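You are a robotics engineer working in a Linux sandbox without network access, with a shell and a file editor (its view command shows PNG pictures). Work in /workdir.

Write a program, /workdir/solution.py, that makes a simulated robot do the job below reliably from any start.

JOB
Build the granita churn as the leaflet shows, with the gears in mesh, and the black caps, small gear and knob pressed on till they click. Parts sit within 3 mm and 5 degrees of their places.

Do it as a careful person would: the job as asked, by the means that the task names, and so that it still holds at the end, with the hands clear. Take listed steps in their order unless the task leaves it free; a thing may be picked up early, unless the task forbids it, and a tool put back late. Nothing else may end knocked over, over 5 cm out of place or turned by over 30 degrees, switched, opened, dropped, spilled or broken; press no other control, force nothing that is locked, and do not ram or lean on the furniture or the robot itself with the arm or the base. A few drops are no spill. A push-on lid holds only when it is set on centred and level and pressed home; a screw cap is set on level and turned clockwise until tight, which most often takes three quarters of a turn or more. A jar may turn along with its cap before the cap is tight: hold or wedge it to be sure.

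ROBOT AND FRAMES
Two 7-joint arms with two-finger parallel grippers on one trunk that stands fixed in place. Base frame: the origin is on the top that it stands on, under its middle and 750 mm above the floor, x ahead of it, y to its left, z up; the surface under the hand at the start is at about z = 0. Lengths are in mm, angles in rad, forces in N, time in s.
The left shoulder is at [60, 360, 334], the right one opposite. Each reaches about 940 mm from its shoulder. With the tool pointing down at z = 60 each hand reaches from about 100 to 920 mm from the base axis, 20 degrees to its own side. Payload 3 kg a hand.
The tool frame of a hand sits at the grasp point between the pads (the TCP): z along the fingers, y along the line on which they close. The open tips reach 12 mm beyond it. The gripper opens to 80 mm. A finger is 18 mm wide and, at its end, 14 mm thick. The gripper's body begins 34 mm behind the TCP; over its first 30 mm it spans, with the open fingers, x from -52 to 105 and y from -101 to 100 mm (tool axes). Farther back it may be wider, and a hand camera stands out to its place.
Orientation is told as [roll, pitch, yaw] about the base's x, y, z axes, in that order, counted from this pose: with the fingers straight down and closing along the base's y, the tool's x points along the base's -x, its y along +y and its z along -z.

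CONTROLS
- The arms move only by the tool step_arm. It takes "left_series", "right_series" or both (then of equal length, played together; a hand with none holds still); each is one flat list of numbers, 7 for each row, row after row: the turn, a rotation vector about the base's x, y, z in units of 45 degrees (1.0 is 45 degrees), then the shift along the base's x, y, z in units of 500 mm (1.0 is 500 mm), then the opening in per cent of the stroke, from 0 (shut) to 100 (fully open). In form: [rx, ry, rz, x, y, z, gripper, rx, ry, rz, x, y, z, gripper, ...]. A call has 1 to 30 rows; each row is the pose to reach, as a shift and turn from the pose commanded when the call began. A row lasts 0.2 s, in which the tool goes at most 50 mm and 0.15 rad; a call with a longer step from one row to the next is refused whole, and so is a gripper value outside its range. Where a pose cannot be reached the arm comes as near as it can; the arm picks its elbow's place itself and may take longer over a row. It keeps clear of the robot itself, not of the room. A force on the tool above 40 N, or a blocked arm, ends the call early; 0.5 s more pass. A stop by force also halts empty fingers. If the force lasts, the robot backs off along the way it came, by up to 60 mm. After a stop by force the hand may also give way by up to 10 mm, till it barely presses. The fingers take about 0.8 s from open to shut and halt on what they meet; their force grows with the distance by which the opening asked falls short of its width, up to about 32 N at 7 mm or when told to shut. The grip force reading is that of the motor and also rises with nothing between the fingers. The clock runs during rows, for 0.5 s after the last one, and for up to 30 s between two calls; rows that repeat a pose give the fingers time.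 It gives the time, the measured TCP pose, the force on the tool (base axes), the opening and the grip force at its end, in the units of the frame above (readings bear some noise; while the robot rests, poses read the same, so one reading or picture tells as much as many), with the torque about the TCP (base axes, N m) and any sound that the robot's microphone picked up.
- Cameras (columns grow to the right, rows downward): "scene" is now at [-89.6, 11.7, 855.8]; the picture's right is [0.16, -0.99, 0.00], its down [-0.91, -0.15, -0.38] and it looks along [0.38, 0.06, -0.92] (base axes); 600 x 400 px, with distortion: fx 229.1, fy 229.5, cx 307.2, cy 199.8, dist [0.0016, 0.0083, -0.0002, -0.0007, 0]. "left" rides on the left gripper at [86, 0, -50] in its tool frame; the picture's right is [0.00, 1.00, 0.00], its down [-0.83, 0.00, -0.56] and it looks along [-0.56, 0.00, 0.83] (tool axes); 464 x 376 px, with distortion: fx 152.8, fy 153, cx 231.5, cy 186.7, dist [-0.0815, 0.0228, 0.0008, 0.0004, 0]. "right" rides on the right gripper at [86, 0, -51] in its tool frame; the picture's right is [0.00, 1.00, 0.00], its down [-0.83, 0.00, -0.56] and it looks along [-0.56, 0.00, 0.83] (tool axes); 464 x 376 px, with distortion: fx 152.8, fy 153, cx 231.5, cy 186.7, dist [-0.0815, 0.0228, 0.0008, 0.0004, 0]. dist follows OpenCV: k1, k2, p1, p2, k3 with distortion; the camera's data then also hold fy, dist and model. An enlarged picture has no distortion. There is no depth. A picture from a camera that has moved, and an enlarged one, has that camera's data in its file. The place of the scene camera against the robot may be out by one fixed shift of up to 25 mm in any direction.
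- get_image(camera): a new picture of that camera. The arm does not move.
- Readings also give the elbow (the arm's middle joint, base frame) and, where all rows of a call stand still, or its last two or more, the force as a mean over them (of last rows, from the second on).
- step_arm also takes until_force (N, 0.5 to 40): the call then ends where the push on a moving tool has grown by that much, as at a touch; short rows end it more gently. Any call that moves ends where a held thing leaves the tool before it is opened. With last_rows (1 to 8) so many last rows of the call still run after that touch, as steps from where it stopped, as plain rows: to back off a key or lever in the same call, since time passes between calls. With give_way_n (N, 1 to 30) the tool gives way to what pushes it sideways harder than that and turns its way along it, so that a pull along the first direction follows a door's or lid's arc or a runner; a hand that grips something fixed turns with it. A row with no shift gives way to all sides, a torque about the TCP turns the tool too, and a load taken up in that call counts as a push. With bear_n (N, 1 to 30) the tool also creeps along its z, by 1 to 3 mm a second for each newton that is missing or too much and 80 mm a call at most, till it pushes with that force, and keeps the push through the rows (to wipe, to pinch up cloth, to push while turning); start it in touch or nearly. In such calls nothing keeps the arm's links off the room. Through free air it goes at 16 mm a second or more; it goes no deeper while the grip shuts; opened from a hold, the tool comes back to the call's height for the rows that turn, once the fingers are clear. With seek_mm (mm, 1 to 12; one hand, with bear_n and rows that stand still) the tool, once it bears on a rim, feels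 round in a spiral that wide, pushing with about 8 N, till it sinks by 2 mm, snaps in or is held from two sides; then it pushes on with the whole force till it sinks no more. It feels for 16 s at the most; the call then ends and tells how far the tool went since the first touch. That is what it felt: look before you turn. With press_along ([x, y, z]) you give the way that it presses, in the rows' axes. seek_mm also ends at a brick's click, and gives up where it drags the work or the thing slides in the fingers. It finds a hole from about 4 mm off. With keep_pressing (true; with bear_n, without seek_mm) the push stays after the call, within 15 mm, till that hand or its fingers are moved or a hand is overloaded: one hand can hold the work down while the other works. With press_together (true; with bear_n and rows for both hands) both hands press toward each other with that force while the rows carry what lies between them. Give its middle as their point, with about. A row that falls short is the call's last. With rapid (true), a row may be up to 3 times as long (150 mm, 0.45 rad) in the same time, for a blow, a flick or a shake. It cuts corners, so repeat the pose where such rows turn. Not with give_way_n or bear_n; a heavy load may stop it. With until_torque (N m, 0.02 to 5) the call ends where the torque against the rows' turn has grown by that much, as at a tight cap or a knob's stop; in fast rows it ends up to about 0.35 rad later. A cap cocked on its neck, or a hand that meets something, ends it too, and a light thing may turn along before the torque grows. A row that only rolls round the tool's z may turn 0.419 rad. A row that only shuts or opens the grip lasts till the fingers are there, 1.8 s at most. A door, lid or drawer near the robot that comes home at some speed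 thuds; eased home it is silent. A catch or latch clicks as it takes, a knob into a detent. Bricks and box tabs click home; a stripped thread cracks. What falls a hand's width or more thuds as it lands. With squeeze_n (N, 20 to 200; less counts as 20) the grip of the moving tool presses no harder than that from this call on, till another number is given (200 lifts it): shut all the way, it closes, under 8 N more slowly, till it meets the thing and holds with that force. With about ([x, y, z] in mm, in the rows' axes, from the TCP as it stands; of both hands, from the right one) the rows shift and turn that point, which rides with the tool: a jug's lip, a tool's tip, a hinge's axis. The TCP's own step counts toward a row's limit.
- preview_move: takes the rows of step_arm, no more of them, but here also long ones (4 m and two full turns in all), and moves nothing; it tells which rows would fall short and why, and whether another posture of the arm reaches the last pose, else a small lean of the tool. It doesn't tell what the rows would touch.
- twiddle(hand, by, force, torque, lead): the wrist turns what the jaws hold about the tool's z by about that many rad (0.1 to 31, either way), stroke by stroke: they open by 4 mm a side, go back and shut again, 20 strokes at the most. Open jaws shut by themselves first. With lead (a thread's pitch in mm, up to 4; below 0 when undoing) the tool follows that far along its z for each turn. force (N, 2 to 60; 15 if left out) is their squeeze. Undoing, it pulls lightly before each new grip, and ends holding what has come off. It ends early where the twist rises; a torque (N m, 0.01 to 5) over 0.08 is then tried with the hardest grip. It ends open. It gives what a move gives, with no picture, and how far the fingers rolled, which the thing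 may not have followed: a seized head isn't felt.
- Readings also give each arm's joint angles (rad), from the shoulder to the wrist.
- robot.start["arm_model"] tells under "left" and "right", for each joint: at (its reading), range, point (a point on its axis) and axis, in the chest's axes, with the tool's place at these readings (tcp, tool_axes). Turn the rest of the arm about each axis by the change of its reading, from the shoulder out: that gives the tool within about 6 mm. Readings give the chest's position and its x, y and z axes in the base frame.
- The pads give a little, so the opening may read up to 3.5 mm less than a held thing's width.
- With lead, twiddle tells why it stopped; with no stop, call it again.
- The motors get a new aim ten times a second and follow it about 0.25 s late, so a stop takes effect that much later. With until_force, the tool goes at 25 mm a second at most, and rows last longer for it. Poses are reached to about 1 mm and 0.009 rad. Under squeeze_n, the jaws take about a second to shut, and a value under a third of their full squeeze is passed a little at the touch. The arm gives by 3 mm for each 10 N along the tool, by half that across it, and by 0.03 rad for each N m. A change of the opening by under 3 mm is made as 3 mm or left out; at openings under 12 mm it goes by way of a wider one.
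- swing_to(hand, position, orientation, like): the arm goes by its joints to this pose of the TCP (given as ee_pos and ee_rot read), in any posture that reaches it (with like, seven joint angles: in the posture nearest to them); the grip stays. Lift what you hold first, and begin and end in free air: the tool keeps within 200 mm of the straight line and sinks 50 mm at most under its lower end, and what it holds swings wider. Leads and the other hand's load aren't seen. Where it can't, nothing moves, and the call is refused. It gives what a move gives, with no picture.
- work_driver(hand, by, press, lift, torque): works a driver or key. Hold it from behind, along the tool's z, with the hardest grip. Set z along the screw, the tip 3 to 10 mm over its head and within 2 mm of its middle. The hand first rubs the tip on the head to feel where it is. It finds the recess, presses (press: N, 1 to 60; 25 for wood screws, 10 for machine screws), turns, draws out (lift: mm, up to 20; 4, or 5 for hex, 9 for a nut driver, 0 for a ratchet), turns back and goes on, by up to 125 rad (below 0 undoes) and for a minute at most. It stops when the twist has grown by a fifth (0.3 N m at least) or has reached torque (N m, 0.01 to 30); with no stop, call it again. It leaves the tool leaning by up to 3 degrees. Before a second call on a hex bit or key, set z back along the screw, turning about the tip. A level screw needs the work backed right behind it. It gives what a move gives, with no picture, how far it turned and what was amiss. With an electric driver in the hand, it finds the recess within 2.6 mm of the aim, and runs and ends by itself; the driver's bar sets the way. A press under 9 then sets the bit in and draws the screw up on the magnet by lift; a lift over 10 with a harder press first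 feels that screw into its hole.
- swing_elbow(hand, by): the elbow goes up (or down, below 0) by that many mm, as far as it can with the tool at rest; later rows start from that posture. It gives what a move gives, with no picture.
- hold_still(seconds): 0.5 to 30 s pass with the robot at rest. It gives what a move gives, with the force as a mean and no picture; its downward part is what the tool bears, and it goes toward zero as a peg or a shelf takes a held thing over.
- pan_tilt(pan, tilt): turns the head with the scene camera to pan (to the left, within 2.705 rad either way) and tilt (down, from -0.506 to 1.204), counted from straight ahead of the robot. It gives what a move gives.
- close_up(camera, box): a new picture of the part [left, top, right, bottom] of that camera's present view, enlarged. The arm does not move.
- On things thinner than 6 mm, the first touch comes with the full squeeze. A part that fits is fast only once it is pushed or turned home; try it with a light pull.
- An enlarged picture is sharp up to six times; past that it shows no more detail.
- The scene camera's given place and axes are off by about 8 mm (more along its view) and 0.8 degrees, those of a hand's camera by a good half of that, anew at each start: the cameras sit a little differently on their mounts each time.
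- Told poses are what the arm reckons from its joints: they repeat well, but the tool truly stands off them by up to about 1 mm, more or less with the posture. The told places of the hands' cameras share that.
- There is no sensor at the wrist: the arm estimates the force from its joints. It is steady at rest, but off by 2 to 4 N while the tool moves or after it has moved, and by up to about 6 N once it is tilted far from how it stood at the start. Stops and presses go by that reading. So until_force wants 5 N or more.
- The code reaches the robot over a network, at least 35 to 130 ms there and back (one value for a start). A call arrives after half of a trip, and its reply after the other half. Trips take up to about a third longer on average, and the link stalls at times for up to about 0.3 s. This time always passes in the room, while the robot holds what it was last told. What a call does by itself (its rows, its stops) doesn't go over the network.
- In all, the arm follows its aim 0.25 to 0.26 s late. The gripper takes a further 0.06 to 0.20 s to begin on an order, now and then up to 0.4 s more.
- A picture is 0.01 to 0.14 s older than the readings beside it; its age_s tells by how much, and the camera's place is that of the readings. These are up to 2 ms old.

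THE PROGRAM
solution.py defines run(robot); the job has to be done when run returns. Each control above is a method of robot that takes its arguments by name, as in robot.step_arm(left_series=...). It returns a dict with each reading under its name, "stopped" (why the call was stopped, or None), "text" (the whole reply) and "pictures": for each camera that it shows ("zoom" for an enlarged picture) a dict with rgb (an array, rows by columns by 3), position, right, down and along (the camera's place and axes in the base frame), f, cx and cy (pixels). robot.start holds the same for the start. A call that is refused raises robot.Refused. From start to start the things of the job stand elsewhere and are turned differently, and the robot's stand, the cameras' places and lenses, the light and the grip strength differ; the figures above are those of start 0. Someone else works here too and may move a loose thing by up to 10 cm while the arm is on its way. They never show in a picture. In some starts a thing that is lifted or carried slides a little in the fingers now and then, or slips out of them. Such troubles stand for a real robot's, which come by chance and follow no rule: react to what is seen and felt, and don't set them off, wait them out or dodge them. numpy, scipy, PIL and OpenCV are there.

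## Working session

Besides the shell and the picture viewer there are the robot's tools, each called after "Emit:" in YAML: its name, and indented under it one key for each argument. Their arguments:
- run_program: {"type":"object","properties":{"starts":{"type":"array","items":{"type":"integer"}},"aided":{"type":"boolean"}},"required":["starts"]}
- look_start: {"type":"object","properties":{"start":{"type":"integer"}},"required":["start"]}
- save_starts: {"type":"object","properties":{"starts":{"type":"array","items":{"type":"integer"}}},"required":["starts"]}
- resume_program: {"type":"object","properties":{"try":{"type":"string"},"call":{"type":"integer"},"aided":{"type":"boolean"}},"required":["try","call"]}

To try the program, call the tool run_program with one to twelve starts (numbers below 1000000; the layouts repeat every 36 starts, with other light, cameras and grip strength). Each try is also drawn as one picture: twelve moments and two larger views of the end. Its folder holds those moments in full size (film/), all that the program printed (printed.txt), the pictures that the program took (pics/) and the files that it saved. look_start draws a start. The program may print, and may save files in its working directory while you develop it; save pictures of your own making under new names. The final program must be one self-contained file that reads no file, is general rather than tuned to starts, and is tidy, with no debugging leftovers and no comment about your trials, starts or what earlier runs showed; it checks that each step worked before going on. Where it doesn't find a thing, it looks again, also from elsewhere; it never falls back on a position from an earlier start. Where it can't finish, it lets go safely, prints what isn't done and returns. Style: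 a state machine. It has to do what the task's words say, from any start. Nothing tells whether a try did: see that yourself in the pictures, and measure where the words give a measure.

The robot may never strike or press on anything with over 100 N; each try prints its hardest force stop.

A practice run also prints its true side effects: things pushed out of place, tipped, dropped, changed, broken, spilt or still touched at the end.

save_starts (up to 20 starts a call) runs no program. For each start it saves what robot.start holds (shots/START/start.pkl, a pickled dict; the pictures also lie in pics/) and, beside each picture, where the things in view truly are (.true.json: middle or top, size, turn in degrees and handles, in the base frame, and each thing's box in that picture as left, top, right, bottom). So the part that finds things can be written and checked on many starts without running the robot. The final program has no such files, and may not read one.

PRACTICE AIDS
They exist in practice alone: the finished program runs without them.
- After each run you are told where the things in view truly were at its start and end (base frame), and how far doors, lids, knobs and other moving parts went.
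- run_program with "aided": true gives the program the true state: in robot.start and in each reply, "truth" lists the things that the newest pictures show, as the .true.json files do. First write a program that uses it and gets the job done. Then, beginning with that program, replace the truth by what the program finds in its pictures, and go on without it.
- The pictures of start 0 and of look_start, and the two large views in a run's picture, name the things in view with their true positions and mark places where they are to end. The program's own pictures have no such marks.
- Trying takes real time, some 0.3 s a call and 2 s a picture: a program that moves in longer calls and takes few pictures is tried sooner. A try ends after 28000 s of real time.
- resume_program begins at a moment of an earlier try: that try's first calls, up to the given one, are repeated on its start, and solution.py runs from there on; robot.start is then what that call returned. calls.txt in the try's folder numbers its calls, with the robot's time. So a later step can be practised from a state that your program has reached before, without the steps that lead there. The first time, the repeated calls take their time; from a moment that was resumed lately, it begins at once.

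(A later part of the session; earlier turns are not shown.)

View /workdir/runs/066_start362/film.png

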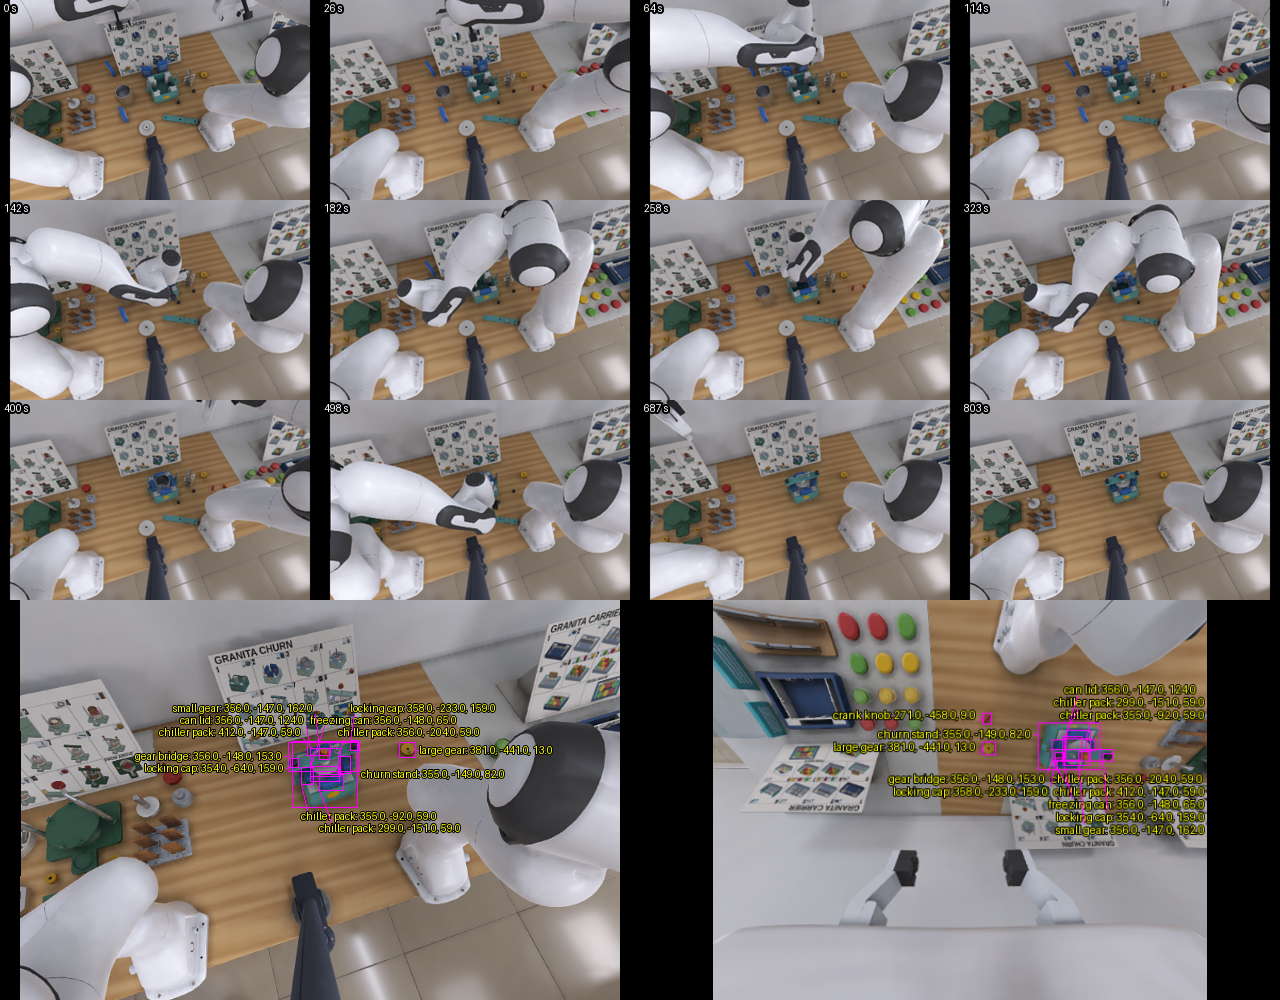

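View /workdir/runs/066_start438/film.png

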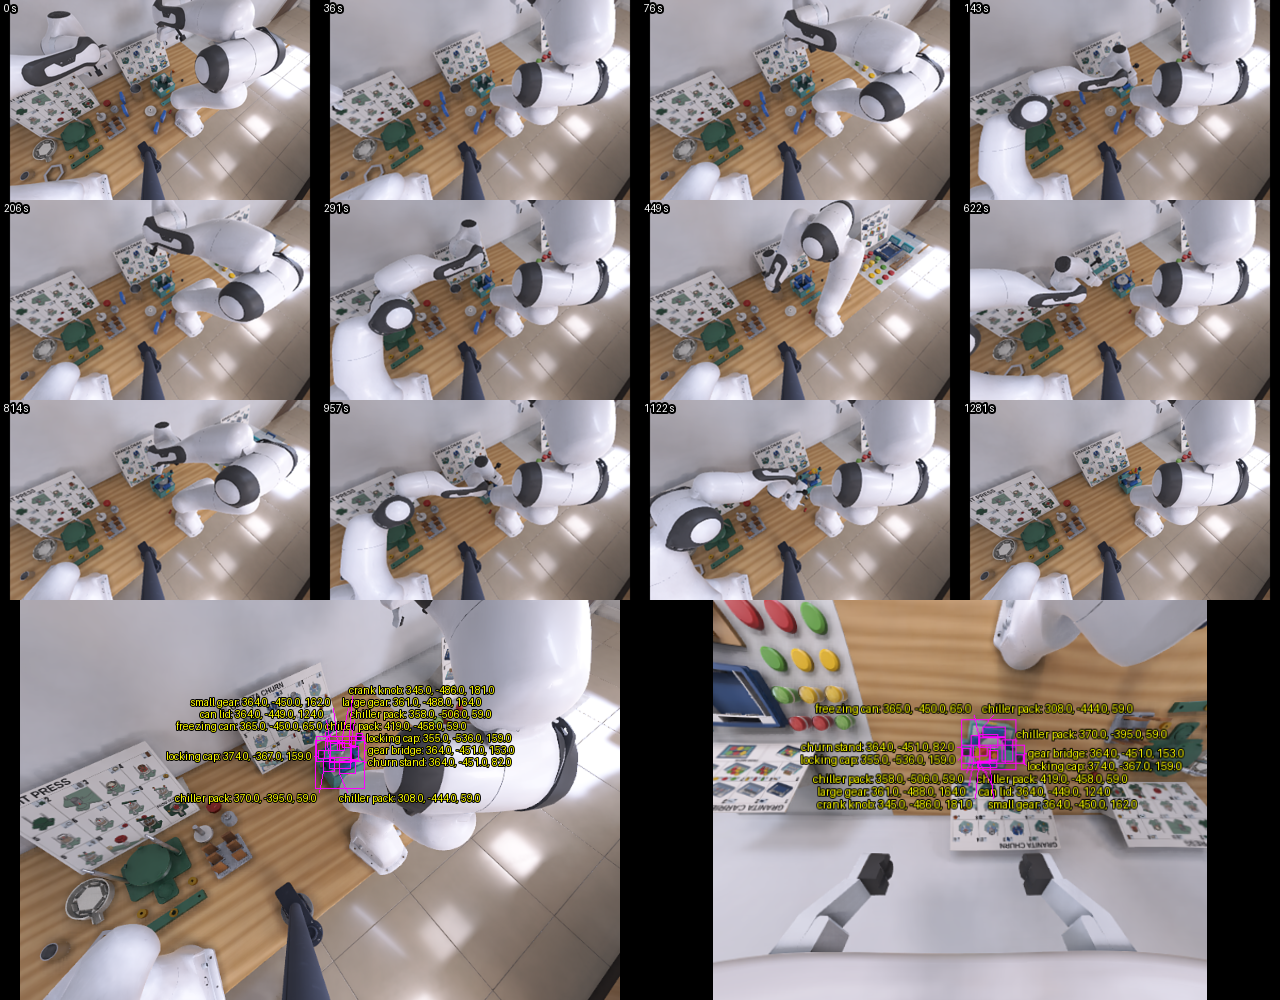

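```bash
cd /workdir && cat src/i_churn.py
```

```text
# ---------------------------------------------------------------- the state machine

STATIONS = {'right': [(240, -880), (420, -770), (240, -660), (420, -550), (240, -440), (420, -330), (240, -220),
                      (420, -110), (190, -50)],
            'left': [(190, 130), (420, 110), (270, 250), (420, 330), (240, 440)]}
SURVEY_HEIGHT, BELOW_FINGERS = 400.0, (100, 0, 364, 214)
ROUND_THE_STAND = ((-1.6, 290, 10, 0), (-0.6, 330, 130, 0.3), (0.3, 300, -110, -0.4), (1.3, 290, 10, 0),
                   (2.6, 290, 10, 0), (0, 340, -250, -0.6), (0, 400, 0, 0), (0.4, 420, -330, -0.6))
PARKED = {'right': tool_at(280, -560, 600), 'left': tool_at(260, 490, 620)}
MOST_SETBACKS, MOST_STATES = 36, 200  # for one part
IN_HAND = (1.5, 0.5, 1.5, 0.02, 0.04, 0.01)
TOUCH, BUMP = 7.0, 16.0  # forces

Plan = collections.namedtuple('Plan', 'cost part hand grasp part_pose fetch bring target')


class Churn:
    """Each state is a method that does its share of the job and returns the next state."""

    def __init__(self, robot):
        self.robot = robot
        self.hands = [Hand(robot, name) for name in ('right', 'left')]
        self.trunk = Trunk([hand.arm.shoulder for hand in self.hands])
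        unexplored = BENCH[::8, ::8].reshape(-1, 2)
        self.clutter = as_balls(np.c_[unexplored, np.where(unexplored[:, 0] > 400, 250, 150)], 12.0)
        self.walls = np.array([740.0, 700.0])
        bare = Room(self.clutter, self.walls, self.trunk, MAST_BALLS)
        self.parks = {hand.name: bare.best_posture(hand.arm, [PARKED[hand.name]])[1] for hand in self.hands}
        self.close_views, self.wide_views = [], []
        self.stand, self.parts, self.built = None, [], []
        self.plan = None  # for the part that is being dealt with
        self.aim = np.eye(4)  # that part's planned turn on its seat
        self.bias, self.clarity = np.eye(4), 1.0  # how that part showed in the fingers when it was taken
        self.clicks = 0  # how many the hand had heard before that part
        self.retreat = None  # the height and the pose by which the hand gets back into free air
        self.traces = collections.defaultdict(list)  # where the missing parts of each kind were last
        self.clues = []  # those of these places that are still to be searched
        self.leads, self.decoys = [], []  # where something like it was seen, and where that proved to be something else
        self.setbacks, self.barred, self.trouble, self.failed = 0, [], None, None

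    def run(self):
        state, states_spent = self.rise, collections.Counter()
        while state:
            states_spent[len(self.built)] += 1
            if self.setbacks >= MOST_SETBACKS or states_spent[len(self.built)] > MOST_STATES:
                return self.give_up()
            try:
                state = state()
            except (Trouble, self.robot.Refused) as trouble:
                print(f'{state.__name__}: {trouble}')
                self.setbacks, self.trouble, self.failed = self.setbacks + 1, trouble, state
                state = self.recover

    @property
    def step(self):
        return STEPS[len(self.built)]

    @property
    def part(self):
        return self.plan.part

    @property
    def hand(self):
        return self.plan.hand

    # ------------------------------------------------------------ helpers: moving about

    def other(self, hand):
        return self.hands[hand is self.hands[0]]

    def room(self, hand, without=None, parked=True):
        """What a hand must keep clear of, with the other arm parked or where it is."""
        other = self.other(hand)
        things = [as_balls(part.skin, 0.0) for part in self.parts if part is not without
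                  and part.holder not in self.hands and not (without and part.holder is without)]
        links = np.vstack([other.arm.column,
                           other.arm.balls(self.parks[other.name] if parked else other.joints, other.load)])
        return Room(np.vstack([self.clutter] + things), self.walls, self.trunk,
                    np.vstack([MAST_BALLS, links + (0, 0, 0, 18), (*other.arm.shoulder, Trunk.SHOULDER_FENCE)]))

    def park(self, hand):
        if norm(origin(hand.pose) - origin(PARKED[hand.name])) > 20:
            hand.travel(self.parks[hand.name], self.room(hand, parked=False))

    def go(self, hand, posture):
        """Takes a hand to a posture, once the other arm is out of the way."""
        self.park(self.other(hand))
        hand.travel(posture, self.room(hand))

    def go_to(self, way):
        """Takes the hand to the top of a way, and asks the robot whether it would follow it down."""
        try:
            self.go(self.hand, way.posture)
            if not self.hand.can_follow(between(*way.poses[1:], 5)):
                raise NoWay(f'the {self.hand.name} arm cannot reach down as planned')
        except NoWay:
            self.barred.append((self.hand.name, way.poses[-1]))
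            raise
        self.retreat = way.poses[1][2, 3], way.poses[0]

    def back_off(self):
        """Takes the hand straight up, and from there as far back to where it came down from as the arm will go."""
        if self.retreat:
            (height, hover), hand = self.retreat, self.hand
            with contextlib.suppress(FellShort):
                if hand.pose[2, 3] < height - 2:
                    hand.move(raised(hand.pose, height - hand.pose[2, 3]), pace=12)
            with contextlib.suppress(FellShort):
                if hand.pose[2, 3] < hover[2, 3] - 5:
                    hand.move(hover, pace=25)
            self.retreat = None

    def let_go(self):
        self.hand.unload()
        self.hand.grip(self.plan.grasp.width + RELEASE)
        if self.plan.grasp.entry and self.retreat:
            self.hand.slide(-self.hand.pose[:3, 2] * self.plan.grasp.entry, pace=10)
        self.back_off()

    def visit(self, hand, poses, count):
        """Takes the hand to as many of the poses as it can reach, up to `count`; yields at each."""
        room = self.room(hand)
        for pose in poses:
            found = count and room.around_hand(pose, hand.gap) > 15 and room.best_posture(hand.arm, [pose], 3.0)
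            if found and room.around_arm(hand.arm, found[1], hand.load) > 10:
                try:
                    self.go(hand, found[1])
                except NoWay:
                    continue
                count -= 1
                yield pose

    def circle_over(self, hand, point, height, count):
        """Visits poses from which the hand's camera looks down on a point from several sides."""
        heading = yaw_of(hand.pose @ POINTING_DOWN)
        poses = [standing(*point[:2], height + back / 3, heading + turned) @ tool_at(-back, 0, 0)
                 for back in (0, 110, 220) for turned in (0, 1.2, -1.2, 2.4, -2.4)]
        return self.visit(hand, poses, count)

    def tour(self, hand, variant):
        """Visits the stations over the hand's side of the bench; each `variant` has other points of view."""
        heading, aside = 0.5 * np.sin(2.0 * variant), 50 * np.sin(1.3 * variant)
        stations = [tool_at(x, y + aside, SURVEY_HEIGHT, heading) for x, y in STATIONS[hand.name]]
        return self.visit(hand, stations, len(stations))

    # ------------------------------------------------------------ helpers: looking

    def screened(self, views, part):
        """The views, with the hand and all the other parts as what may hide `part`."""
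        for view in views:
            view.blockers[1:] = [(other.shape, other.pose) for other in self.parts if other is not part
                                 and norm(origin(other.pose) - origin(part.pose)) < 250]
        return views

    def look(self, hand, part, margin):
        return self.screened([hand.look_at(part.skin[::20], margin)], part)[0]

    def views_over(self, points, margin, height):
        """Pictures of some points from several sides, by the nearer hand if it can get there."""
        middle, hands = np.atleast_2d(points).mean(0), [hand for hand in self.hands if hand.aimed]
        busy = self.plan and self.hand
        for hand in sorted(hands, key=lambda each: norm(each.arm.shoulder - middle) - 300 * (each is busy)):
            if hand.opening < Hand.STROKE and not hand.held_gap:
                hand.grip(Hand.STROKE)
            if views := [hand.look_at(points, margin) for _ in self.circle_over(hand, middle, height, 3)]:
                return views
        return []

    def views_round_stand(self, hand):
        x, y, _ = origin(self.stand.pose)
        ahead = np.arctan2(y - hand.arm.shoulder[1], x - hand.arm.shoulder[0])
        poses = [standing(x, y, z, ahead + hand.arm.side * heading) @ tool_at(forward, 0, 0, 0, lean)
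                 for heading, z, forward, lean in ROUND_THE_STAND]
        return [self.look(hand, self.stand, 15) for _ in self.visit(hand, poses, 5)]

    def is_new(self, part):
        return not any(overlap(each, part) for each in self.parts)

    def was_there(self, find):
        """A find's merit in the pictures of the survey."""
        return settle(find.rest, find.spot, self.close_views, 3, False)[1]

    def doubt(self, find):
        """What to take off a find's merit for being far from the missing part's traces, or there from the start."""
        away = min((norm(origin(find.spot) - trace) for trace in self.traces[find.kind.name]), default=100)
        return 0.3 * self.was_there(find) + away / 5000 if away > 40 else 0.0

    def sifted(self, views):
        """The views, less those known parts in them that could be taken for the one that is sought."""
        for part in self.parts:
            if part.shape.paint.tint == self.step.kind.shape.paint.tint and (
                    part.holder or part is self.stand or settle(part.rest, part.spot, views, 4, False)[1] > FOUND):
                for view in views:
                    view.claim(part.shape, part.pose)
        return views

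    def strayed(self):
        """Whether the part lies too far from where it was planned for."""
        part, grasp = self.part, self.plan.grasp
        room = self.room(self.hand, without=part).around_hand(part.spot @ grasp.pose, opening_for(grasp))
        return norm(part.skin - carry(self.plan.part_pose, part.shape.skin)).max() > (4 if room > 1 else 0.8)

    def sight_loose(self, span, least, turned):
        """Takes a close look at the part on the bench and updates its pose; its merit must be above `least`.

        What shows of the bridge has to match better, as its long edges still do when it has been moved along them.
        """
        part, view = self.part, self.look(self.hand, self.part, span + 6)
        spot, mark = settle(part.rest, part.spot, [view], span, turned)
        support, paint, _ = evidence(part.rest.shape, spot, view)
        if mark < least or part.rest is BRIDGE.rests[0] and support ** 2 * paint < 0.38:
            raise Lost(f'the {part.kind.name} is not where it was')
        part.lay(part.rest, spot)

    def sight_stand(self, views):
        """Updates the stand's pose, and so those of the parts in it; tells whether the views show enough for that."""
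        stand, views = self.stand, self.screened(views, self.stand)
        if edge_count(stand.shape, stand.pose, views) < 70:
            return False
        for span in (3, 10, 30):
            twist = span / 120
            pose = stand.pose if span == 3 else search(stand.shape, stand.pose, views, (span, span, 0, 0, 0, twist))
            pose, support = fit(stand.shape, pose, views, (span, span, 0.3, 0, 0, twist))
            if support > 0.62:
                stand.local = pose
                return True
        raise StandMoved('the stand is not where it was')

    def sight_seat(self):
        """Updates the seat's pose by the stand and, where the hand hides that, by the part that bears the seat.

        The large gear is always looked at, as it may have been turned.
        """
        base, stand_seen = self.base(), self.sight_stand([self.look(self.hand, self.stand, 10)])
        free = base.kind is LARGE_GEAR
        if base is self.stand or stand_seen and not free:
            return
        views = [self.look(self.hand, base, 8)]
        if edge_count(base.shape, base.pose, views) > 70:
            starts = base.pose, search(base.shape, base.pose, views, (2.5, 2.5, 2, 0, 0, free * PI / 24))
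            pose, support = best_fit(base.shape, starts, views, (1.5, 1.5, 1.5, 0, 0, 0.04))
            if support < 0.35:
                raise StandMoved(f'the {base.kind.name} is not where it was')
            base.attach(self.stand, crank_turned(pose, views) if free else pose)

    def fit_load(self, view, local):
        """The pose of the held part in the tool's frame, as the view shows it near `local`, and its support."""
        tool, support = fit(self.part.shape.moved(local), view.tool, [view], IN_HAND, (8, 5, 3, 2, 2))
        return inverse(view.tool) @ tool @ local, support

    def sight_load(self):
        """Follows the held part, which may have slid or swung in the fingers; a longer slide needs more proof."""
        shape, last = self.part.shape, self.part.local @ inverse(self.bias)
        view = self.look(self.hand, self.part, 14)

        def proof(local, support):
            edges, before = (edge_count(shape, view.tool @ each, [view]) for each in (local, last))
            slide = norm(carry(local, shape.skin) - carry(last, shape.skin)).max()
            return (support - 0.3) * min(1, edges / max(before, 1)) - slide / 100

        seen, support = self.fit_load(view, last)
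        if support < self.clarity - 0.04:
            found = search(shape.moved(last), view.tool, [view], (8, 0, 10, 0, 0.25, 0))
            starts = [inverse(view.tool) @ found] + [shift(*-view.tool[2, :3] * slide) for slide in (3, 6, 9, 12)]
            other = max((self.fit_load(view, start @ last) for start in starts), key=lambda each: proof(*each))
            if proof(*other) > proof(seen, support) + 0.04:
                seen, support = other
        if support > 0.4 * self.clarity:
            self.part.local = seen @ self.bias

    def sight_built(self):
        """Looks at the part on its seat from two sides and updates its pose; tells whether it is there."""
        part, hand, views, closer = self.part, self.hand, [], []
        for _ in self.circle_over(hand, origin(part.pose), 260, 2):
            views.append(self.look(hand, self.stand, 10))
            closer.append(self.look(hand, part, 14))
        self.sight_stand(views)
        closer, twist = self.screened(closer, part), 0.05 * bool(part.kind.period)
        starts = [part.pose, search(part.shape, part.pose, closer, (3, 3, 3, 0, 0, twist))]
        pose, support = best_fit(part.shape, starts, closer, (2, 2, 3, 0, 0, twist))
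        if support < 0.55:
            higher = search(part.shape, raised(part.pose, 8), closer, (4, 4, 8, 0, 0, 2 * twist))
            pose, support = best_fit(part.shape, (pose, higher), closer, (2, 2, 3, 0.05, 0.05, twist))
< truncated lines 286-596 >
...g.pose
        self.retreat = plan.bring.poses[1][2, 3], plan.bring.poses[0]
        self.let_go()
        if part.propped or not plan.grasp.width:
            self.mislay(part)
        return self.resume if thing is part else self.seek_stand

    def approach(self):
        self.go_to(self.plan.fetch)
        if self.hand.opening < Hand.STROKE:
            self.hand.grip(Hand.STROKE)
        self.sight_loose(8, 0.55 if self.part.propped else 0.35, self.part.kind is not PACK)
        return self.replan if self.strayed() else self.grasp

    def replan(self):
        self.setbacks, self.retreat = self.setbacks + 1, None
        return self.choose

    def grasp(self):
        part, hand = self.part, self.hand
        hand.grip(opening_for(self.plan.grasp))
        self.come_near(part.spot @ self.plan.grasp.pose, self.plan.fetch.lift)
        self.sight_loose(2, 0.3, False)
        self.close_on(part.spot @ self.plan.grasp.pose)
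        way_out = self.trunk.way_out(part.skin)
        if way_out.any():
            hand.slide(Z * 5)
            hand.slide(way_out, pace=10)
        return self.carry

    def come_near(self, pose, height):
        self.hand.move(raised(pose @ shift(z=-self.plan.grasp.entry), height), until_force=BUMP)

    def close_fingers(self, pose):
        """Goes down around the part and grips it."""
        entry = self.plan.grasp.entry
        for stop in (pose @ shift(z=-entry), pose @ shift(z=-5)) if entry else [raised(pose, 5)]:
            self.hand.move(stop, pace=6, until_force=TOUCH + 1)
        self.hand.move(pose, pace=3)
        self.hand.grip(0)
        if abs(self.hand.gap - self.plan.grasp.width) > 2.5:
            raise Lost(f'the fingers did not close on the {self.part.kind.name} as they should')

    def close_on(self, pose):
        """Grips the part and notes how it lies in the fingers."""
        part, hand = self.part, self.hand
        self.close_fingers(pose)
        part.local = part.local if part.holder else part.spot @ self.plan.grasp.swing @ part.rest.pose
        view = self.look(hand, part, 10)
        x, _, z = carry(inverse(view.tool), origin(pose))
        nod = rotvec_between(view.tool, pose) @ pose[:3, 1]
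        part.holder, part.local = hand, shift(x, 0, z) @ turn(Y * nod) @ inverse(pose) @ part.pose
        seen, self.clarity = self.fit_load(view, part.local)
        self.bias = inverse(seen) @ part.local
        hand.take_on(carry(part.local, part.shape.skin))
        self.clicks = hand.clicks

    def carry(self):
        self.back_off()
        self.sight_load()
        self.go_to(self.plan.bring)
        return self.set_down if on_bench(self.part.kind, self.plan.target) else self.insert

    def route(self):
        """Plans anew for the part in the hand: to its seat or, after repeated trouble, to a free spot."""
        part, plan, hand = self.part, self.plan, self.hand
        room, load = self.room(hand), carry(part.local, part.shape.skin[::8])
        offers = [self.seats, self.stopovers] if self.setbacks % 3 else [self.stopovers, self.seats]
        for offer in offers + [self.turnovers, self.removals]:
            targets = offer(part)
            places = self.allowed(hand, priced(room, targets, inverse(part.local), plan.grasp.width + RELEASE))
            bring = targets and best_way(room, hand.arm, places, hand.gap, load, HARD, *self.heights(targets))
            if bring:
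                self.adopt(plan._replace(bring=bring, target=targets[bring.end][1]))
                return self.carry
        raise Trouble(f'there is nowhere to take the {part.kind.name}')

    def set_down(self):
        part, hand = self.part, self.hand
        self.sight_load()
        pose = self.plan.target @ inverse(part.local)
        hand.move(raised(pose, NEAR))
        if hand.slide(-Z * (NEAR - 5), pace=5, until_force=TOUCH):
            hand.slide(-Z * min(7, hand.clearance - 1.6), pace=1.2, until_force=5)
        rest = min(part.kind.rests, key=lambda each: norm(each.pose[2, :3] - self.plan.target[2, :3]))
        part.lay(rest, self.plan.target @ inverse(rest.pose))
        self.let_go()
        self.setbacks += 1
        if tilt_of(part.spot) > 0.1 or self.failed == self.lower:
            self.mislay(part)
        return self.resume

    # ------------------------------------------------------------ states: building it in

    def insert(self):
        """Brings the part over its seat, looking at both on the way down."""
        part, step, hand = self.part, self.step, self.hand
        for height in (step.lead + 14, step.lead + 2.5):
            self.sight_load()
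            self.sight_seat()
            over = raised(self.seat() @ self.aim, height) @ inverse(part.local)
            hand.align(over, carry(part.local, part.shape.skin[::10]))
        self.retreat = over[2, 3] + 8, self.retreat[1]
        return self.lower

    def lower(self):
        """Lowers the part till it bears, and feels for the way on wherever it catches."""
        hand, catches = self.hand, 0
        while self.height() > 4:
            before = self.height()
            way, pace = (12, 1.5) if before > self.step.lead - 4 or catches else (before - 3, 4)
            if not hand.slide(-Z * min(way, before - 2), pace=pace, until_force=TOUCH) and self.height() > before - 1:
                self.sight_load()
                if self.height() < max(4, self.step.lead - 60):
                    break
                catches += 1
                if catches > 4:
                    raise Trouble(f'the {self.part.kind.name} did not go in')
                self.work_free(catches)
        if hand.clicks == self.clicks and norm((origin(self.part.pose) - origin(self.seat()))[:2]) > 9:
            raise Trouble(f'the {self.part.kind.name} has missed its seat')
        return self.press

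    def work_free(self, catches):
        """Twists the large gear into mesh; feels in a spiral for any other hole."""
        hand, down = self.hand, [0, 0, -1]
        if self.part.kind is LARGE_GEAR and self.height() < GEAR_THICKNESS + 1 and catches % 2:
            twists = np.outer(np.sin(np.arange(1, 17) * PI / 8), (0, 0, 0, 0, 0, 0.12))
            hand.rows(twists, bear_n=6, press_along=down, about=(origin(self.part.pose) - origin(hand.pose)).tolist())
        else:
            hand.rows(np.zeros((3, 6)), bear_n=12, seek_mm=3, press_along=down)

    def press(self):
        hand = self.hand
        for push in (16, 23) if self.step.clicks else (10,):
            if hand.clicks == self.clicks:
                more = push - np.clip(hand.force[2] - 3, 0, push - 5)
                hand.slide(-Z * (max(self.height(), 0) + 3 + 0.4 * more), pace=1.2, until_force=float(more))
        return self.centre if self.part.kind is LID else self.release

    def centre(self):
        """Draws the can and the paddle onto the stand's axis by the lid, so that the bridge will go on."""
        off = origin(self.stand.pose) - origin(self.part.pose)
        self.hand.align(shift(*off[:2], 0.6) @ self.hand.pose, np.zeros((1, 3)))
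        for part in self.built[-2:]:
            part.local = shift(*-origin(part.local)[:2]) @ part.local
        return self.release

    def release(self):
        self.part.attach(self.stand, self.seat() @ self.aim)
        self.let_go()
        return self.check

    def check(self):
        """Looks whether the part sits as it should."""
        part, hand = self.part, self.hand
        hand.grip(Hand.STROKE)
        if not self.sight_built():
            raise Lost(f'the {part.kind.name} is not on its seat')
        clicked = hand.clicks != self.clicks
        if self.height() > (5 if clicked else 2.5) or self.step.clicks and not clicked:
            self.setbacks += 2
            return self.push_home if self.step.clicks and self.height() < 5 else self.retake
        self.built.append(part)
        self.setbacks, self.barred, self.failed = 0, [], None
        return self.choose

    def retake(self):
        """Takes off a part that is not home, to set it on anew; a light pull tells whether it is fast after all."""
        hand, pose = self.hand, self.part.pose @ hold_of(self.part.rest, self.plan.grasp)
        self.go_to(self.plan.bring)
        hand.grip(opening_for(self.plan.grasp))
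        self.come_near(pose, NEAR)
        self.retreat = pose[2, 3] + self.step.lead + 14, self.retreat[1]
        self.close_on(pose)
        if hand.slide(Z * 8, pace=1.5, until_force=12):
            return self.carry
        self.clicks -= self.step.clicks
        return self.press

    def push_home(self):
        """Presses on the top of a part that has not clicked, with the fingers shut."""
        part, hand = self.part, self.hand
        top = part.skin[:, 2].max()
        ends = [(0.0, tool_at(*origin(part.pose)[:2], top + 11.7, yaw)) for yaw in spins(0)]
        room = self.room(hand, without=part)
        way = best_way(room, hand.arm, priced(room, ends, np.eye(4), 0), 0, NO_LOAD, HARD, rise=70)
        if not way:
            raise Trouble(f'there is no way to press on the {part.kind.name}')
        self.go_to(way)
        hand.grip(0)
        hand.move(raised(way.poses[-1], 5), pace=10)
        hand.slide(-Z * 24, pace=1.2, until_force=30)
        self.back_off()
        return self.retake if hand.clicks == self.clicks else self.check

    # ------------------------------------------------------------ states: trouble and the end

    def recover(self):
        """Gets the hand back into free air and decides where to take up the job again."""
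        if self.wide_views or not self.stand:
            return self.survey
        if self.failed in (self.trim_margins, self.route):
            self.barred = []
        if self.failed in (self.grasp, self.tug):
            self.barred.append((self.hand.name, self.plan.fetch.poses[-1]))
        if not self.plan or self.part not in self.parts:
            return self.choose
        part, hand = self.part, self.hand
        shaken = isinstance(self.trouble, (StandMoved, Bumped)) or self.failed == self.tug
        if part in self.built:
            if self.retreat:
                self.let_go()
            return self.seek_stand if shaken else self.choose
        if hand.held_gap:
            self.back_off()
            return self.seek_stand if shaken else self.route
        slipped, missed = part.holder is hand, isinstance(self.trouble, Lost)
        if slipped and self.failed in (self.insert, self.lower, self.press):
            return self.release
        if slipped or missed:
            self.mislay(part, *[self.plan.part_pose] * slipped)
        self.let_go()
        return self.seek_stand if shaken else self.resume

    def resume(self):
        """Takes up the job again by what has become of the part."""
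        if self.part not in self.parts:
            return self.start_search
        if self.part.holder is self.hand:
            return self.route
        return self.choose if self.part.holder is None or self.part in self.built else self.check

    def start_search(self):
        self.clues, self.decoys = self.traces[self.step.kind.name][:3], []
        return self.seek

    def seek(self):
        """Looks for a missing part around where it was last and then, if the job cannot go on, all over the bench."""
        kind, clue = self.step.kind, self.clues[:1]
        if clue:
            views = self.views_over(self.clues.pop(0), 170, 300)
        elif self.loose():
            return self.choose
        else:
            self.setbacks, self.decoys = self.setbacks + 3, self.decoys[-3:]
            views = [hand.look(BELOW_FINGERS) for hand in self.hands for _ in self.tour(hand, self.setbacks)]
        found = candidates(kind.rests, self.sifted(views), 3)
        if clue and len(views) > 1 and all(mark < SURE for mark, _, _ in found):
            found.append(anyhow(kind, views, clue[0], 190))
        finds = [(mark, Part(kind, rest, spot)) for mark, rest, spot in found if mark > LIKELY]
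        finds = sorted(((mark - self.doubt(find), find) for mark, find in finds), key=lambda each: -each[0])
        self.leads = [(mark, find) for mark, find in finds if mark > LIKELY]
        return self.inspect

    def inspect(self):
        """Takes a close look at the likeliest lead, to tell whether it is the part and how it lies."""
        kind = self.step.kind
        leads = [lead for lead in self.leads if all(norm(origin(lead[1].spot) - decoy) > 20 for decoy in self.decoys)]
        if not leads:
            return self.seek
        first_mark, lead = leads[0]
        views = self.sifted(self.views_over(lead.skin[::10], 25, lead.skin[:, 2].max() + 130))
        mark, rest, spot = identify(lead, views)
        if mark < 0.36 or mark - self.doubt(part := Part(kind, rest, spot)) + max(first_mark - mark, 0) / 3 < FOUND:
            self.decoys.append(origin(lead.spot))
            self.setbacks += 1
            return self.inspect if len(self.decoys) % 2 else self.seek
        for other in self.parts[1:]:
            if other.holder is None and overlap(other, part) and merit(other.shape, other.pose, views) < FOUND:
                self.mislay(other)
        self.parts.append(part)
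        if self.was_there(part) > LIKELY:
            self.clutter = apart_from([part], self.clutter)
        self.leads = [each for each in leads[1:] if not overlap(each[1], part)]
        if self.missing(kind):
            return self.inspect
        self.traces[kind.name].clear()
        return self.choose

    def seek_stand(self):
        """Finds the stand again after it has been moved."""
        stand = self.stand
        views = self.views_over(origin(stand.pose), 220, 380)
        found = [spot for mark, _, spot in candidates(STAND.rests, views, 0) if mark > 0.2
                 and norm(origin(spot) - origin(stand.pose)) < 160]
        if found:
            stand.local = found[0] @ turn(Z * PI * (found[0][:3, 0] @ stand.pose[:3, 0] < 0))
        self.sight_stand(views)
        return self.resume

    def give_up(self):
        """Puts down what is held, clears the hands away and tells what is left to do."""
        for last_step in (self.put_away, *(functools.partial(self.park, hand) for hand in self.hands)):
            try:
                last_step()
            except (Trouble, self.robot.Refused) as trouble:
                print(f'give_up: {trouble}')
        print('Not done:', ', '.join(step.kind.name for step in STEPS[len(self.built):]) or 'parking the hands')

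    def put_away(self):
        if self.plan and self.hand.held_gap:
            self.back_off()
            self.adopt(self.plan._replace(bring=self.plan.fetch, target=self.plan.part_pose))
            self.go_to(self.plan.bring)
            self.set_down()
        elif self.plan:
            self.let_go()

    def finish(self):
        for hand in self.hands:
            self.park(hand)
        print('The churn is built.')


def run(robot):
    Churn(robot).run()
```

```bash
cd /workdir && sed -n 286,600p src/i_churn.py
```

```text
        part.attach(self.stand, pose)
        return support > 0.75 or merit(part.shape, pose, closer) > 0.2

    # ------------------------------------------------------------ helpers: planning

    def base(self):
        return next((part for part in self.built if part.kind is self.step.base), self.stand)

    def seat(self):
        """The pose that the present step's part is to have."""
        step, stand = self.step, self.stand.pose
        x, y, _ = carry(inverse(stand) @ self.base().pose, (*step.at, 0))
        return stand @ standing(x, y, step.z, step.yaw)

    def height(self):
        """How far the part is above its seat."""
        return self.part.pose[2, 3] - self.seat()[2, 3]

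    def seats(self, part):
        """The (cost, pose) pairs in which a part may sit on its seat."""
        seat = self.seat()
        if part.kind is not LARGE_GEAR:
            return [(0.0, seat @ turn(Z * yaw)) for yaw in spins(part.kind.period)]
        small = self.built[-1].pose
        across = np.arctan2(*(origin(seat) - origin(small))[1::-1])
        meshing = across - CRANK_TO_TOOTH - (yaw_of(small) + PI / 12 - across) / 2
        first = wrap(meshing - yaw_of(seat), PI / 12)
        return [(EASY if yaw else 0.0, seat @ turn(Z * (first + yaw))) for yaw in spins(PI / 12)]

    def free_spots(self, part, rest, room):
        """Yields spots on the bench, with much room around them, on which a part may be put down in a rest."""
        grid = np.array([(x, y, 20) for x in range(240, 520, 20) for y in range(-440, 320, 20)], float)
        yaws = np.arange(0, rest.period - 0.01, PI / 6) if rest.alike > 1 else [0.0]
        footprint = thinned(rest.shape.skin * (1, 1, 0), 25)
        space = np.array([room.around_points(grid[:, None] + carry(turn(Z * yaw), footprint)).min(1) for yaw in yaws])
        worth = np.minimum(space, 90) - norm(grid[:, :2] - (330, origin(self.stand.pose)[1])) / 15
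        worth[:, norm(grid[:, :2] - origin(part.pose)[:2]) < 30] -= 50
        for trace in itertools.chain(*self.traces.values()):
            worth[:, norm(grid - trace) < 150] -= 60
        worth[space < 20] = -np.inf
        while np.isfinite(worth.max()):
            row, cell = np.unravel_index(worth.argmax(), worth.shape)
            yield standing(*grid[cell, :2], 0, yaws[row])
            worth[row, norm(grid - grid[cell]) < 70] = -np.inf

    def holds(self, part, room):
        """The (tool pose in the part's frame, width) by which it is held, or those for which there is room."""
        if part.holder:
            return [(inverse(part.local), self.plan.grasp.width)]
        spots = [part.spot @ turn(Z * yaw) for yaw in spins(part.rest.period)]
        fitting = (grasp for grasp in part.rest.grasps if grasp.cost < HARD
                   and any(room.around_hand(spot @ grasp.pose, opening_for(grasp)) > 1.5 for spot in spots))
        return [(hold_of(part.rest, grasp), grasp.width) for grasp in itertools.islice(fitting, 12)]

    def stopovers(self, part, bound=EASY - 0.5, rest=None, brinks=()):
        """The (cost, pose) pairs in which a part may be put down so that it can then be built in within `bound`.

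        In any `rest` but the first it is enough that a hand can then take the part. It may be let go in `brinks`.
        """
        rest, kept, targets = rest or part.kind.rests[0], (part.rest, part.holder, part.local), []
        room = self.room(self.hands[0], without=part)
        holds = self.holds(part, room)
        yaws = spins(rest.period * (rest.alike > 1))
        poses = [turn(Z * yaw) @ pose for pose in brinks or [rest.pose] for yaw in yaws]
        spots = (spot for spot in itertools.islice(self.free_spots(part, rest, room), 250) if any(
            room.around_hand(spot @ pose @ hold, width + RELEASE) > 4 for pose in poses for hold, width in holds))
        for spot in list(itertools.islice(spots, 40 if rest.alike > 1 else 4)):
            part.lay(rest, spot)
            onward = self.best_plan(part, self.seats(part) if rest is part.kind.rests[0] else None, bound)
            if onward:
                targets += [(onward.cost / 3, spot @ pose) for pose in poses]
            if len(targets) > max(5, len(poses)):
                break
        part.rest, part.holder, part.local = kept
        return targets

    def turnovers(self, part):
        """The same for a fallen part, halfway to standing again: on its side or, if it has any, in its brinks."""
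        if part.rest.plain is part.kind.rests[0]:
            return []
        return self.stopovers(part, rest=None if part.kind.brinks else part.kind.rests[1], brinks=part.kind.brinks)

    def removals(self, part):
        """The same for a fallen part as it lies."""
        return [] if part.rest.plain is part.kind.rests[0] else self.stopovers(part, rest=part.rest.plain)

    def allowed(self, hand, ends):
        """The (cost, tool pose) pairs, with no end of cost for those at which this hand has failed."""
        barred = [pose for name, pose in self.barred if name == hand.name]
        return [(np.inf if any(norm(origin(end) - origin(pose)) < 6 and norm(rotvec_between(end, pose)) < 0.12
                               for pose in barred) else cost, end) for cost, end in ends]

    def heights(self, targets):
        """How far over these targets (cost, pose) the way down is plumb, and where it begins: above the posts."""
        if on_bench(self.step.kind, targets[0][1]):
            return (NEAR,), 130
        return (self.step.lead + 14,), max(self.step.lead + 45, 205 - targets[0][1][2, 3])

    def best_plan(self, part, targets, bound):
        """The cheapest way to take a part to one of the `targets` (cost, pose) or, with None, just to take it.

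        With a `bound` over HARD the part is to be tugged, so it needs no room to be lifted.
        """
        rooms = {hand: self.room(hand, without=part) for hand in self.hands if hand.aimed}
        room, best, lifted = next(iter(rooms.values())), None, bound <= HARD
        poses = [part.spot @ turn(Z * yaw) @ part.rest.pose for yaw in spins(part.rest.period)]
        for grasp in part.rest.grasps:
            if grasp.cost + 0.3 >= bound:
                break
            gap, hold = opening_for(grasp), hold_of(part.rest, grasp)
            picks = priced(room, [(grasp.cost, pose) for pose in poses], inverse(part.rest.pose) @ grasp.pose, gap)
            if min(cost for cost, _ in picks) >= bound:
                continue
            places = priced(room, targets or [], hold, grasp.width + RELEASE)
            load = carry(inverse(hold), part.shape.skin[::8]) if lifted else NO_LOAD
            for hand in rooms:
                change = 0.3 if self.plan and hand is not self.hand else 0.0
                left = bound - change - min((cost for cost, _ in places), default=0.0)
                fetch = best_way(rooms[hand], hand.arm, self.allowed(hand, picks), gap, load, left)
                if fetch and not targets:
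                    bound = change + fetch.cost
                    best = Plan(bound, part, hand, grasp, poses[fetch.end], fetch, None, None)
                elif fetch and (bring := best_way(rooms[hand], hand.arm, self.allowed(hand, places), gap, load,
                                                  bound - change - fetch.cost, *self.heights(targets))):
                    bound = change + fetch.cost + bring.cost
                    best = Plan(bound, part, hand, grasp, poses[fetch.end], fetch, bring, targets[bring.end][1])
        return best

    def tug_holds(self, part, count):
        """Up to `count` different plans for taking hold of a part that is to be tugged."""
        kept, plans = self.barred, []
        while len(plans) < count and (plan := self.best_plan(part, None, TUG_ONLY)):
            plans.append(plan)
            self.barred = self.barred + [(hand.name, plan.fetch.poses[-1]) for hand in self.hands]
        self.barred = kept
        return plans

    def best_tug(self, thing, plans, way, bound):
        """The first of the `plans` that will slide a thing along `way` so that the next part can then be taken.

        Its cost is that of taking the part, which must be within `bound`, and less for a wider gap to the stand.
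        """
        body = np.vstack([part.skin[::4] for part in self.parts if thing in (part, part.holder)])
        rooms, kept = {hand: self.room(hand, without=thing) for hand in self.hands}, thing.local
        for plan in plans:
            start, end, hand = plan.fetch.poses[2], shift(*way) @ plan.fetch.poses[2], plan.hand
            if (passable(rooms[hand], start, end, plan.grasp.width, carry(inverse(start), body))
                    and rooms[hand].best_posture(hand.arm, [start, end])):
                thing.local = shift(*way) @ kept
                away = best_way(self.room(hand, without=plan.part), hand.arm, [(0.0, end)], plan.grasp.width + RELEASE,
                                NO_LOAD, HARD)
                takes = [take.cost - norm(origin(part.pose) - origin(self.stand.pose)) / 200
                         for part in self.loose() if away and (take := self.best_plan(part, None, bound))]
                thing.local = kept
                if away:
                    return takes and plan._replace(cost=min(takes), bring=away)

    def cheapest(self, parts, offer, bound):
        """The best plan for taking any of the parts to one of the targets on `offer` for it."""
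        best = None
        for part in parts:
            targets = offer(part)
            best = targets and self.best_plan(part, targets, best.cost if best else bound) or best
        return best

    def loose(self):
        """The parts on the bench that would do for the present step."""
        return [part for part in self.parts if part.kind is self.step.kind and part.holder is None]

    def missing(self, kind):
        return sum(step.kind is kind for step in STEPS) - sum(part.kind is kind for part in self.parts)

    def mislay(self, part, *poses):
        """Forgets where a part is; it will be looked for where it seemed to be, and then near these poses."""
        self.traces[part.kind.name][:0] = [origin(pose) * (1, 1, 0) for pose in (part.pose, *poses)]
        self.parts.remove(part)

    def adopt(self, plan):
        self.plan, self.aim = plan, inverse(self.seat()) @ plan.target

    # ------------------------------------------------------------ states: getting to know the bench

    def rise(self):
        for hand in self.hands:
            hand.move(raised(hand.pose, max(0, SURVEY_HEIGHT - hand.pose[2, 3])))
        return self.survey

    def survey(self):
        self.close_views, self.wide_views = [], []
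        for hand in self.hands:
            views = []
            for _ in self.tour(hand, self.setbacks):
                views.append(hand.look(BELOW_FINGERS))
                self.wide_views.append(hand.look_wide())
            if not views:
                raise Trouble(f'the {hand.name} hand reached no point of view')
            hand.wood = np.median([view.wood for view in views if view.colours], 0)
            self.close_views += views
        self.walls = np.minimum(bench_limits(self.wide_views) - 5, 735)
        return self.find_stand

    def find_stand(self):
        found = candidates(STAND.rests, self.close_views, 0)
        if not found:
            raise Trouble('the stand is not to be seen')
        self.stand = Part(STAND, *found[0][1:])
        self.parts = [self.stand]
        return self.calibrate

    def calibrate(self):
        """Finds how each camera truly sits on its hand, from views all round the stand.

        The hand that gets farther round it also tells where the stand is.
        """
        stand, seen = self.stand, []
        rounds = [views for hand in reversed(self.hands) if (views := self.views_round_stand(hand))]
        for views in sorted(rounds, key=lambda views: norm(np.mean([view.pose[:2, 0] for view in views], 0))):
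            pose, support = fit_camera(stand.shape, stand.pose, views, bool(seen))
            if support > 0.7 and len(views) > 1:
                hand = views[0].hand
                hand.correction, hand.aimed = inverse(views[0].told) @ views[0].pose, True
                stand.local, seen = pose, seen + views
        if not seen:
            raise Trouble('the cameras could not be calibrated on the stand')
        for view in self.close_views + self.wide_views:
            view.pose = view.told @ view.hand.correction
        vote = badge_side(stand.pose, seen + self.close_views)
        if abs(vote) < 0.1:
            raise Trouble('the badge on the stand is not to be seen')
        stand.local = stand.pose @ turn(Z * PI * (vote < 0))
        return self.map_bench

    def map_bench(self):
        for kind in (PACK, CAN, PADDLE, LID, BRIDGE, LARGE_GEAR, CAP, SMALL_GEAR, KNOB):
            for mark, rest, spot in candidates(kind.rests[:1], self.close_views, self.missing(kind)):
                if self.missing(kind) and mark > FOUND and self.is_new(part := Part(kind, rest, spot)):
                    self.parts.append(part)
        self.clutter = clutter(obstacle_points(self.wide_views), self.parts)
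        self.wide_views = []
        return self.choose

    # ------------------------------------------------------------ states: fetching a part

    def choose(self):
        """Picks the next part and a plan for it: straight to its seat if that is easy, else by way of a free spot."""
        if len(self.built) == len(STEPS):
            return self.finish
        if not self.loose():
            return self.start_search
        best = self.cheapest(self.loose(), self.seats, EASY)
        in_reach = [] if best else [part for part in self.loose() if self.best_plan(part, None, HARD)]
        for offer in (self.stopovers, self.seats, functools.partial(self.stopovers, bound=HARD), self.turnovers,
                      self.removals):
            best = best or self.cheapest(in_reach, offer, HARD)
        if not best:
            return self.make_room
        self.adopt(best)
        best.part.local = best.part_pose
        return self.approach

    def make_room(self):
        """Plans a short tug, at the next part or else at the stand, after which a hand can take that part.

        If no hand gets at the part at all, it will also do that one can then tug it. The packs take turns as handles.
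        """
        choices = [(part, self.tug_holds(part, 10), HARD) for part in self.loose()]
        if any(norm(origin(part.pose) - origin(self.stand.pose)) < 320 for part in self.loose()):
            handles = [plan for part in self.built if part.kind is PACK for plan in self.tug_holds(part, 1)]
            handles.sort(key=lambda plan: (plan.part is self.part, plan.cost))
            bounds = [HARD] if any(plans for _, plans, _ in choices) else [HARD, TUG_ONLY]
            choices += [(self.stand, handles, bound) for bound in bounds]
        for thing, plans, bound in choices:
            for length in (42, 75, 110, 24) if plans else ():
                tugs = [tug for way in length * circle(12) if (tug := self.best_tug(thing, plans, way, bound))]
                if tugs:
                    self.plan = min(tugs, key=lambda tug: tug.cost)
                    return self.tug
        return self.trim_margins

    def trim_margins(self):
        """Gives up some of the safety margins near the next part; the hand will feel its way there."""
        for part in self.loose():
            self.clutter[norm(self.clutter[:, :2] - origin(part.pose)[:2]) < 150, 2] -= 12
            if self.trunk.shape.distance(part.skin).min() < 30:
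                self.trunk = Trunk(self.trunk.shoulders, margin=1.0)
        self.setbacks += 6
        raise Trouble(f'there is no clear way to take the {self.step.kind.name}')

    def tug(self):
        """Slides a part over the bench, or the stand by a pack that sits in it."""
        hand, part, plan = self.hand, self.part, self.plan
        thing, way = part.holder or part, origin(plan.bring.poses[2]) - origin(plan.fetch.poses[2])
        self.setbacks += 2
        self.go_to(plan.fetch)
        hand.grip(opening_for(plan.grasp))
        if thing is part:
            part.local = plan.part_pose
            self.sight_loose(8, 0.35, False)
            if self.strayed():
                return self.replan
        pose = part.spot @ plan.grasp.pose if thing is part else plan.fetch.poses[2]
        self.come_near(pose, plan.fetch.lift)
        if plan.grasp.width:
            self.close_fingers(pose)
            hand.slide(way + Z, pace=3, until_force=34)
        elif not hand.slide(-Z * (plan.fetch.lift + 4), pace=3, until_force=TOUCH):
            hand.slide(-Z * 2.5)
            hand.slide(way, pace=3, until_force=25)
            hand.slide(Z * 6)
        moved = shift(*(origin(hand.pose) - origin(pose))[:2])
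        thing.local = moved @ thing.spot @ plan.grasp.swing @ thing.rest.pose if thing is part else moved @ thing.pose
        self.retreat = plan.bring.poses[1][2, 3], plan.bring.poses[0]
        self.let_go()
        if part.propped or not plan.grasp.width:
            self.mislay(part)
```

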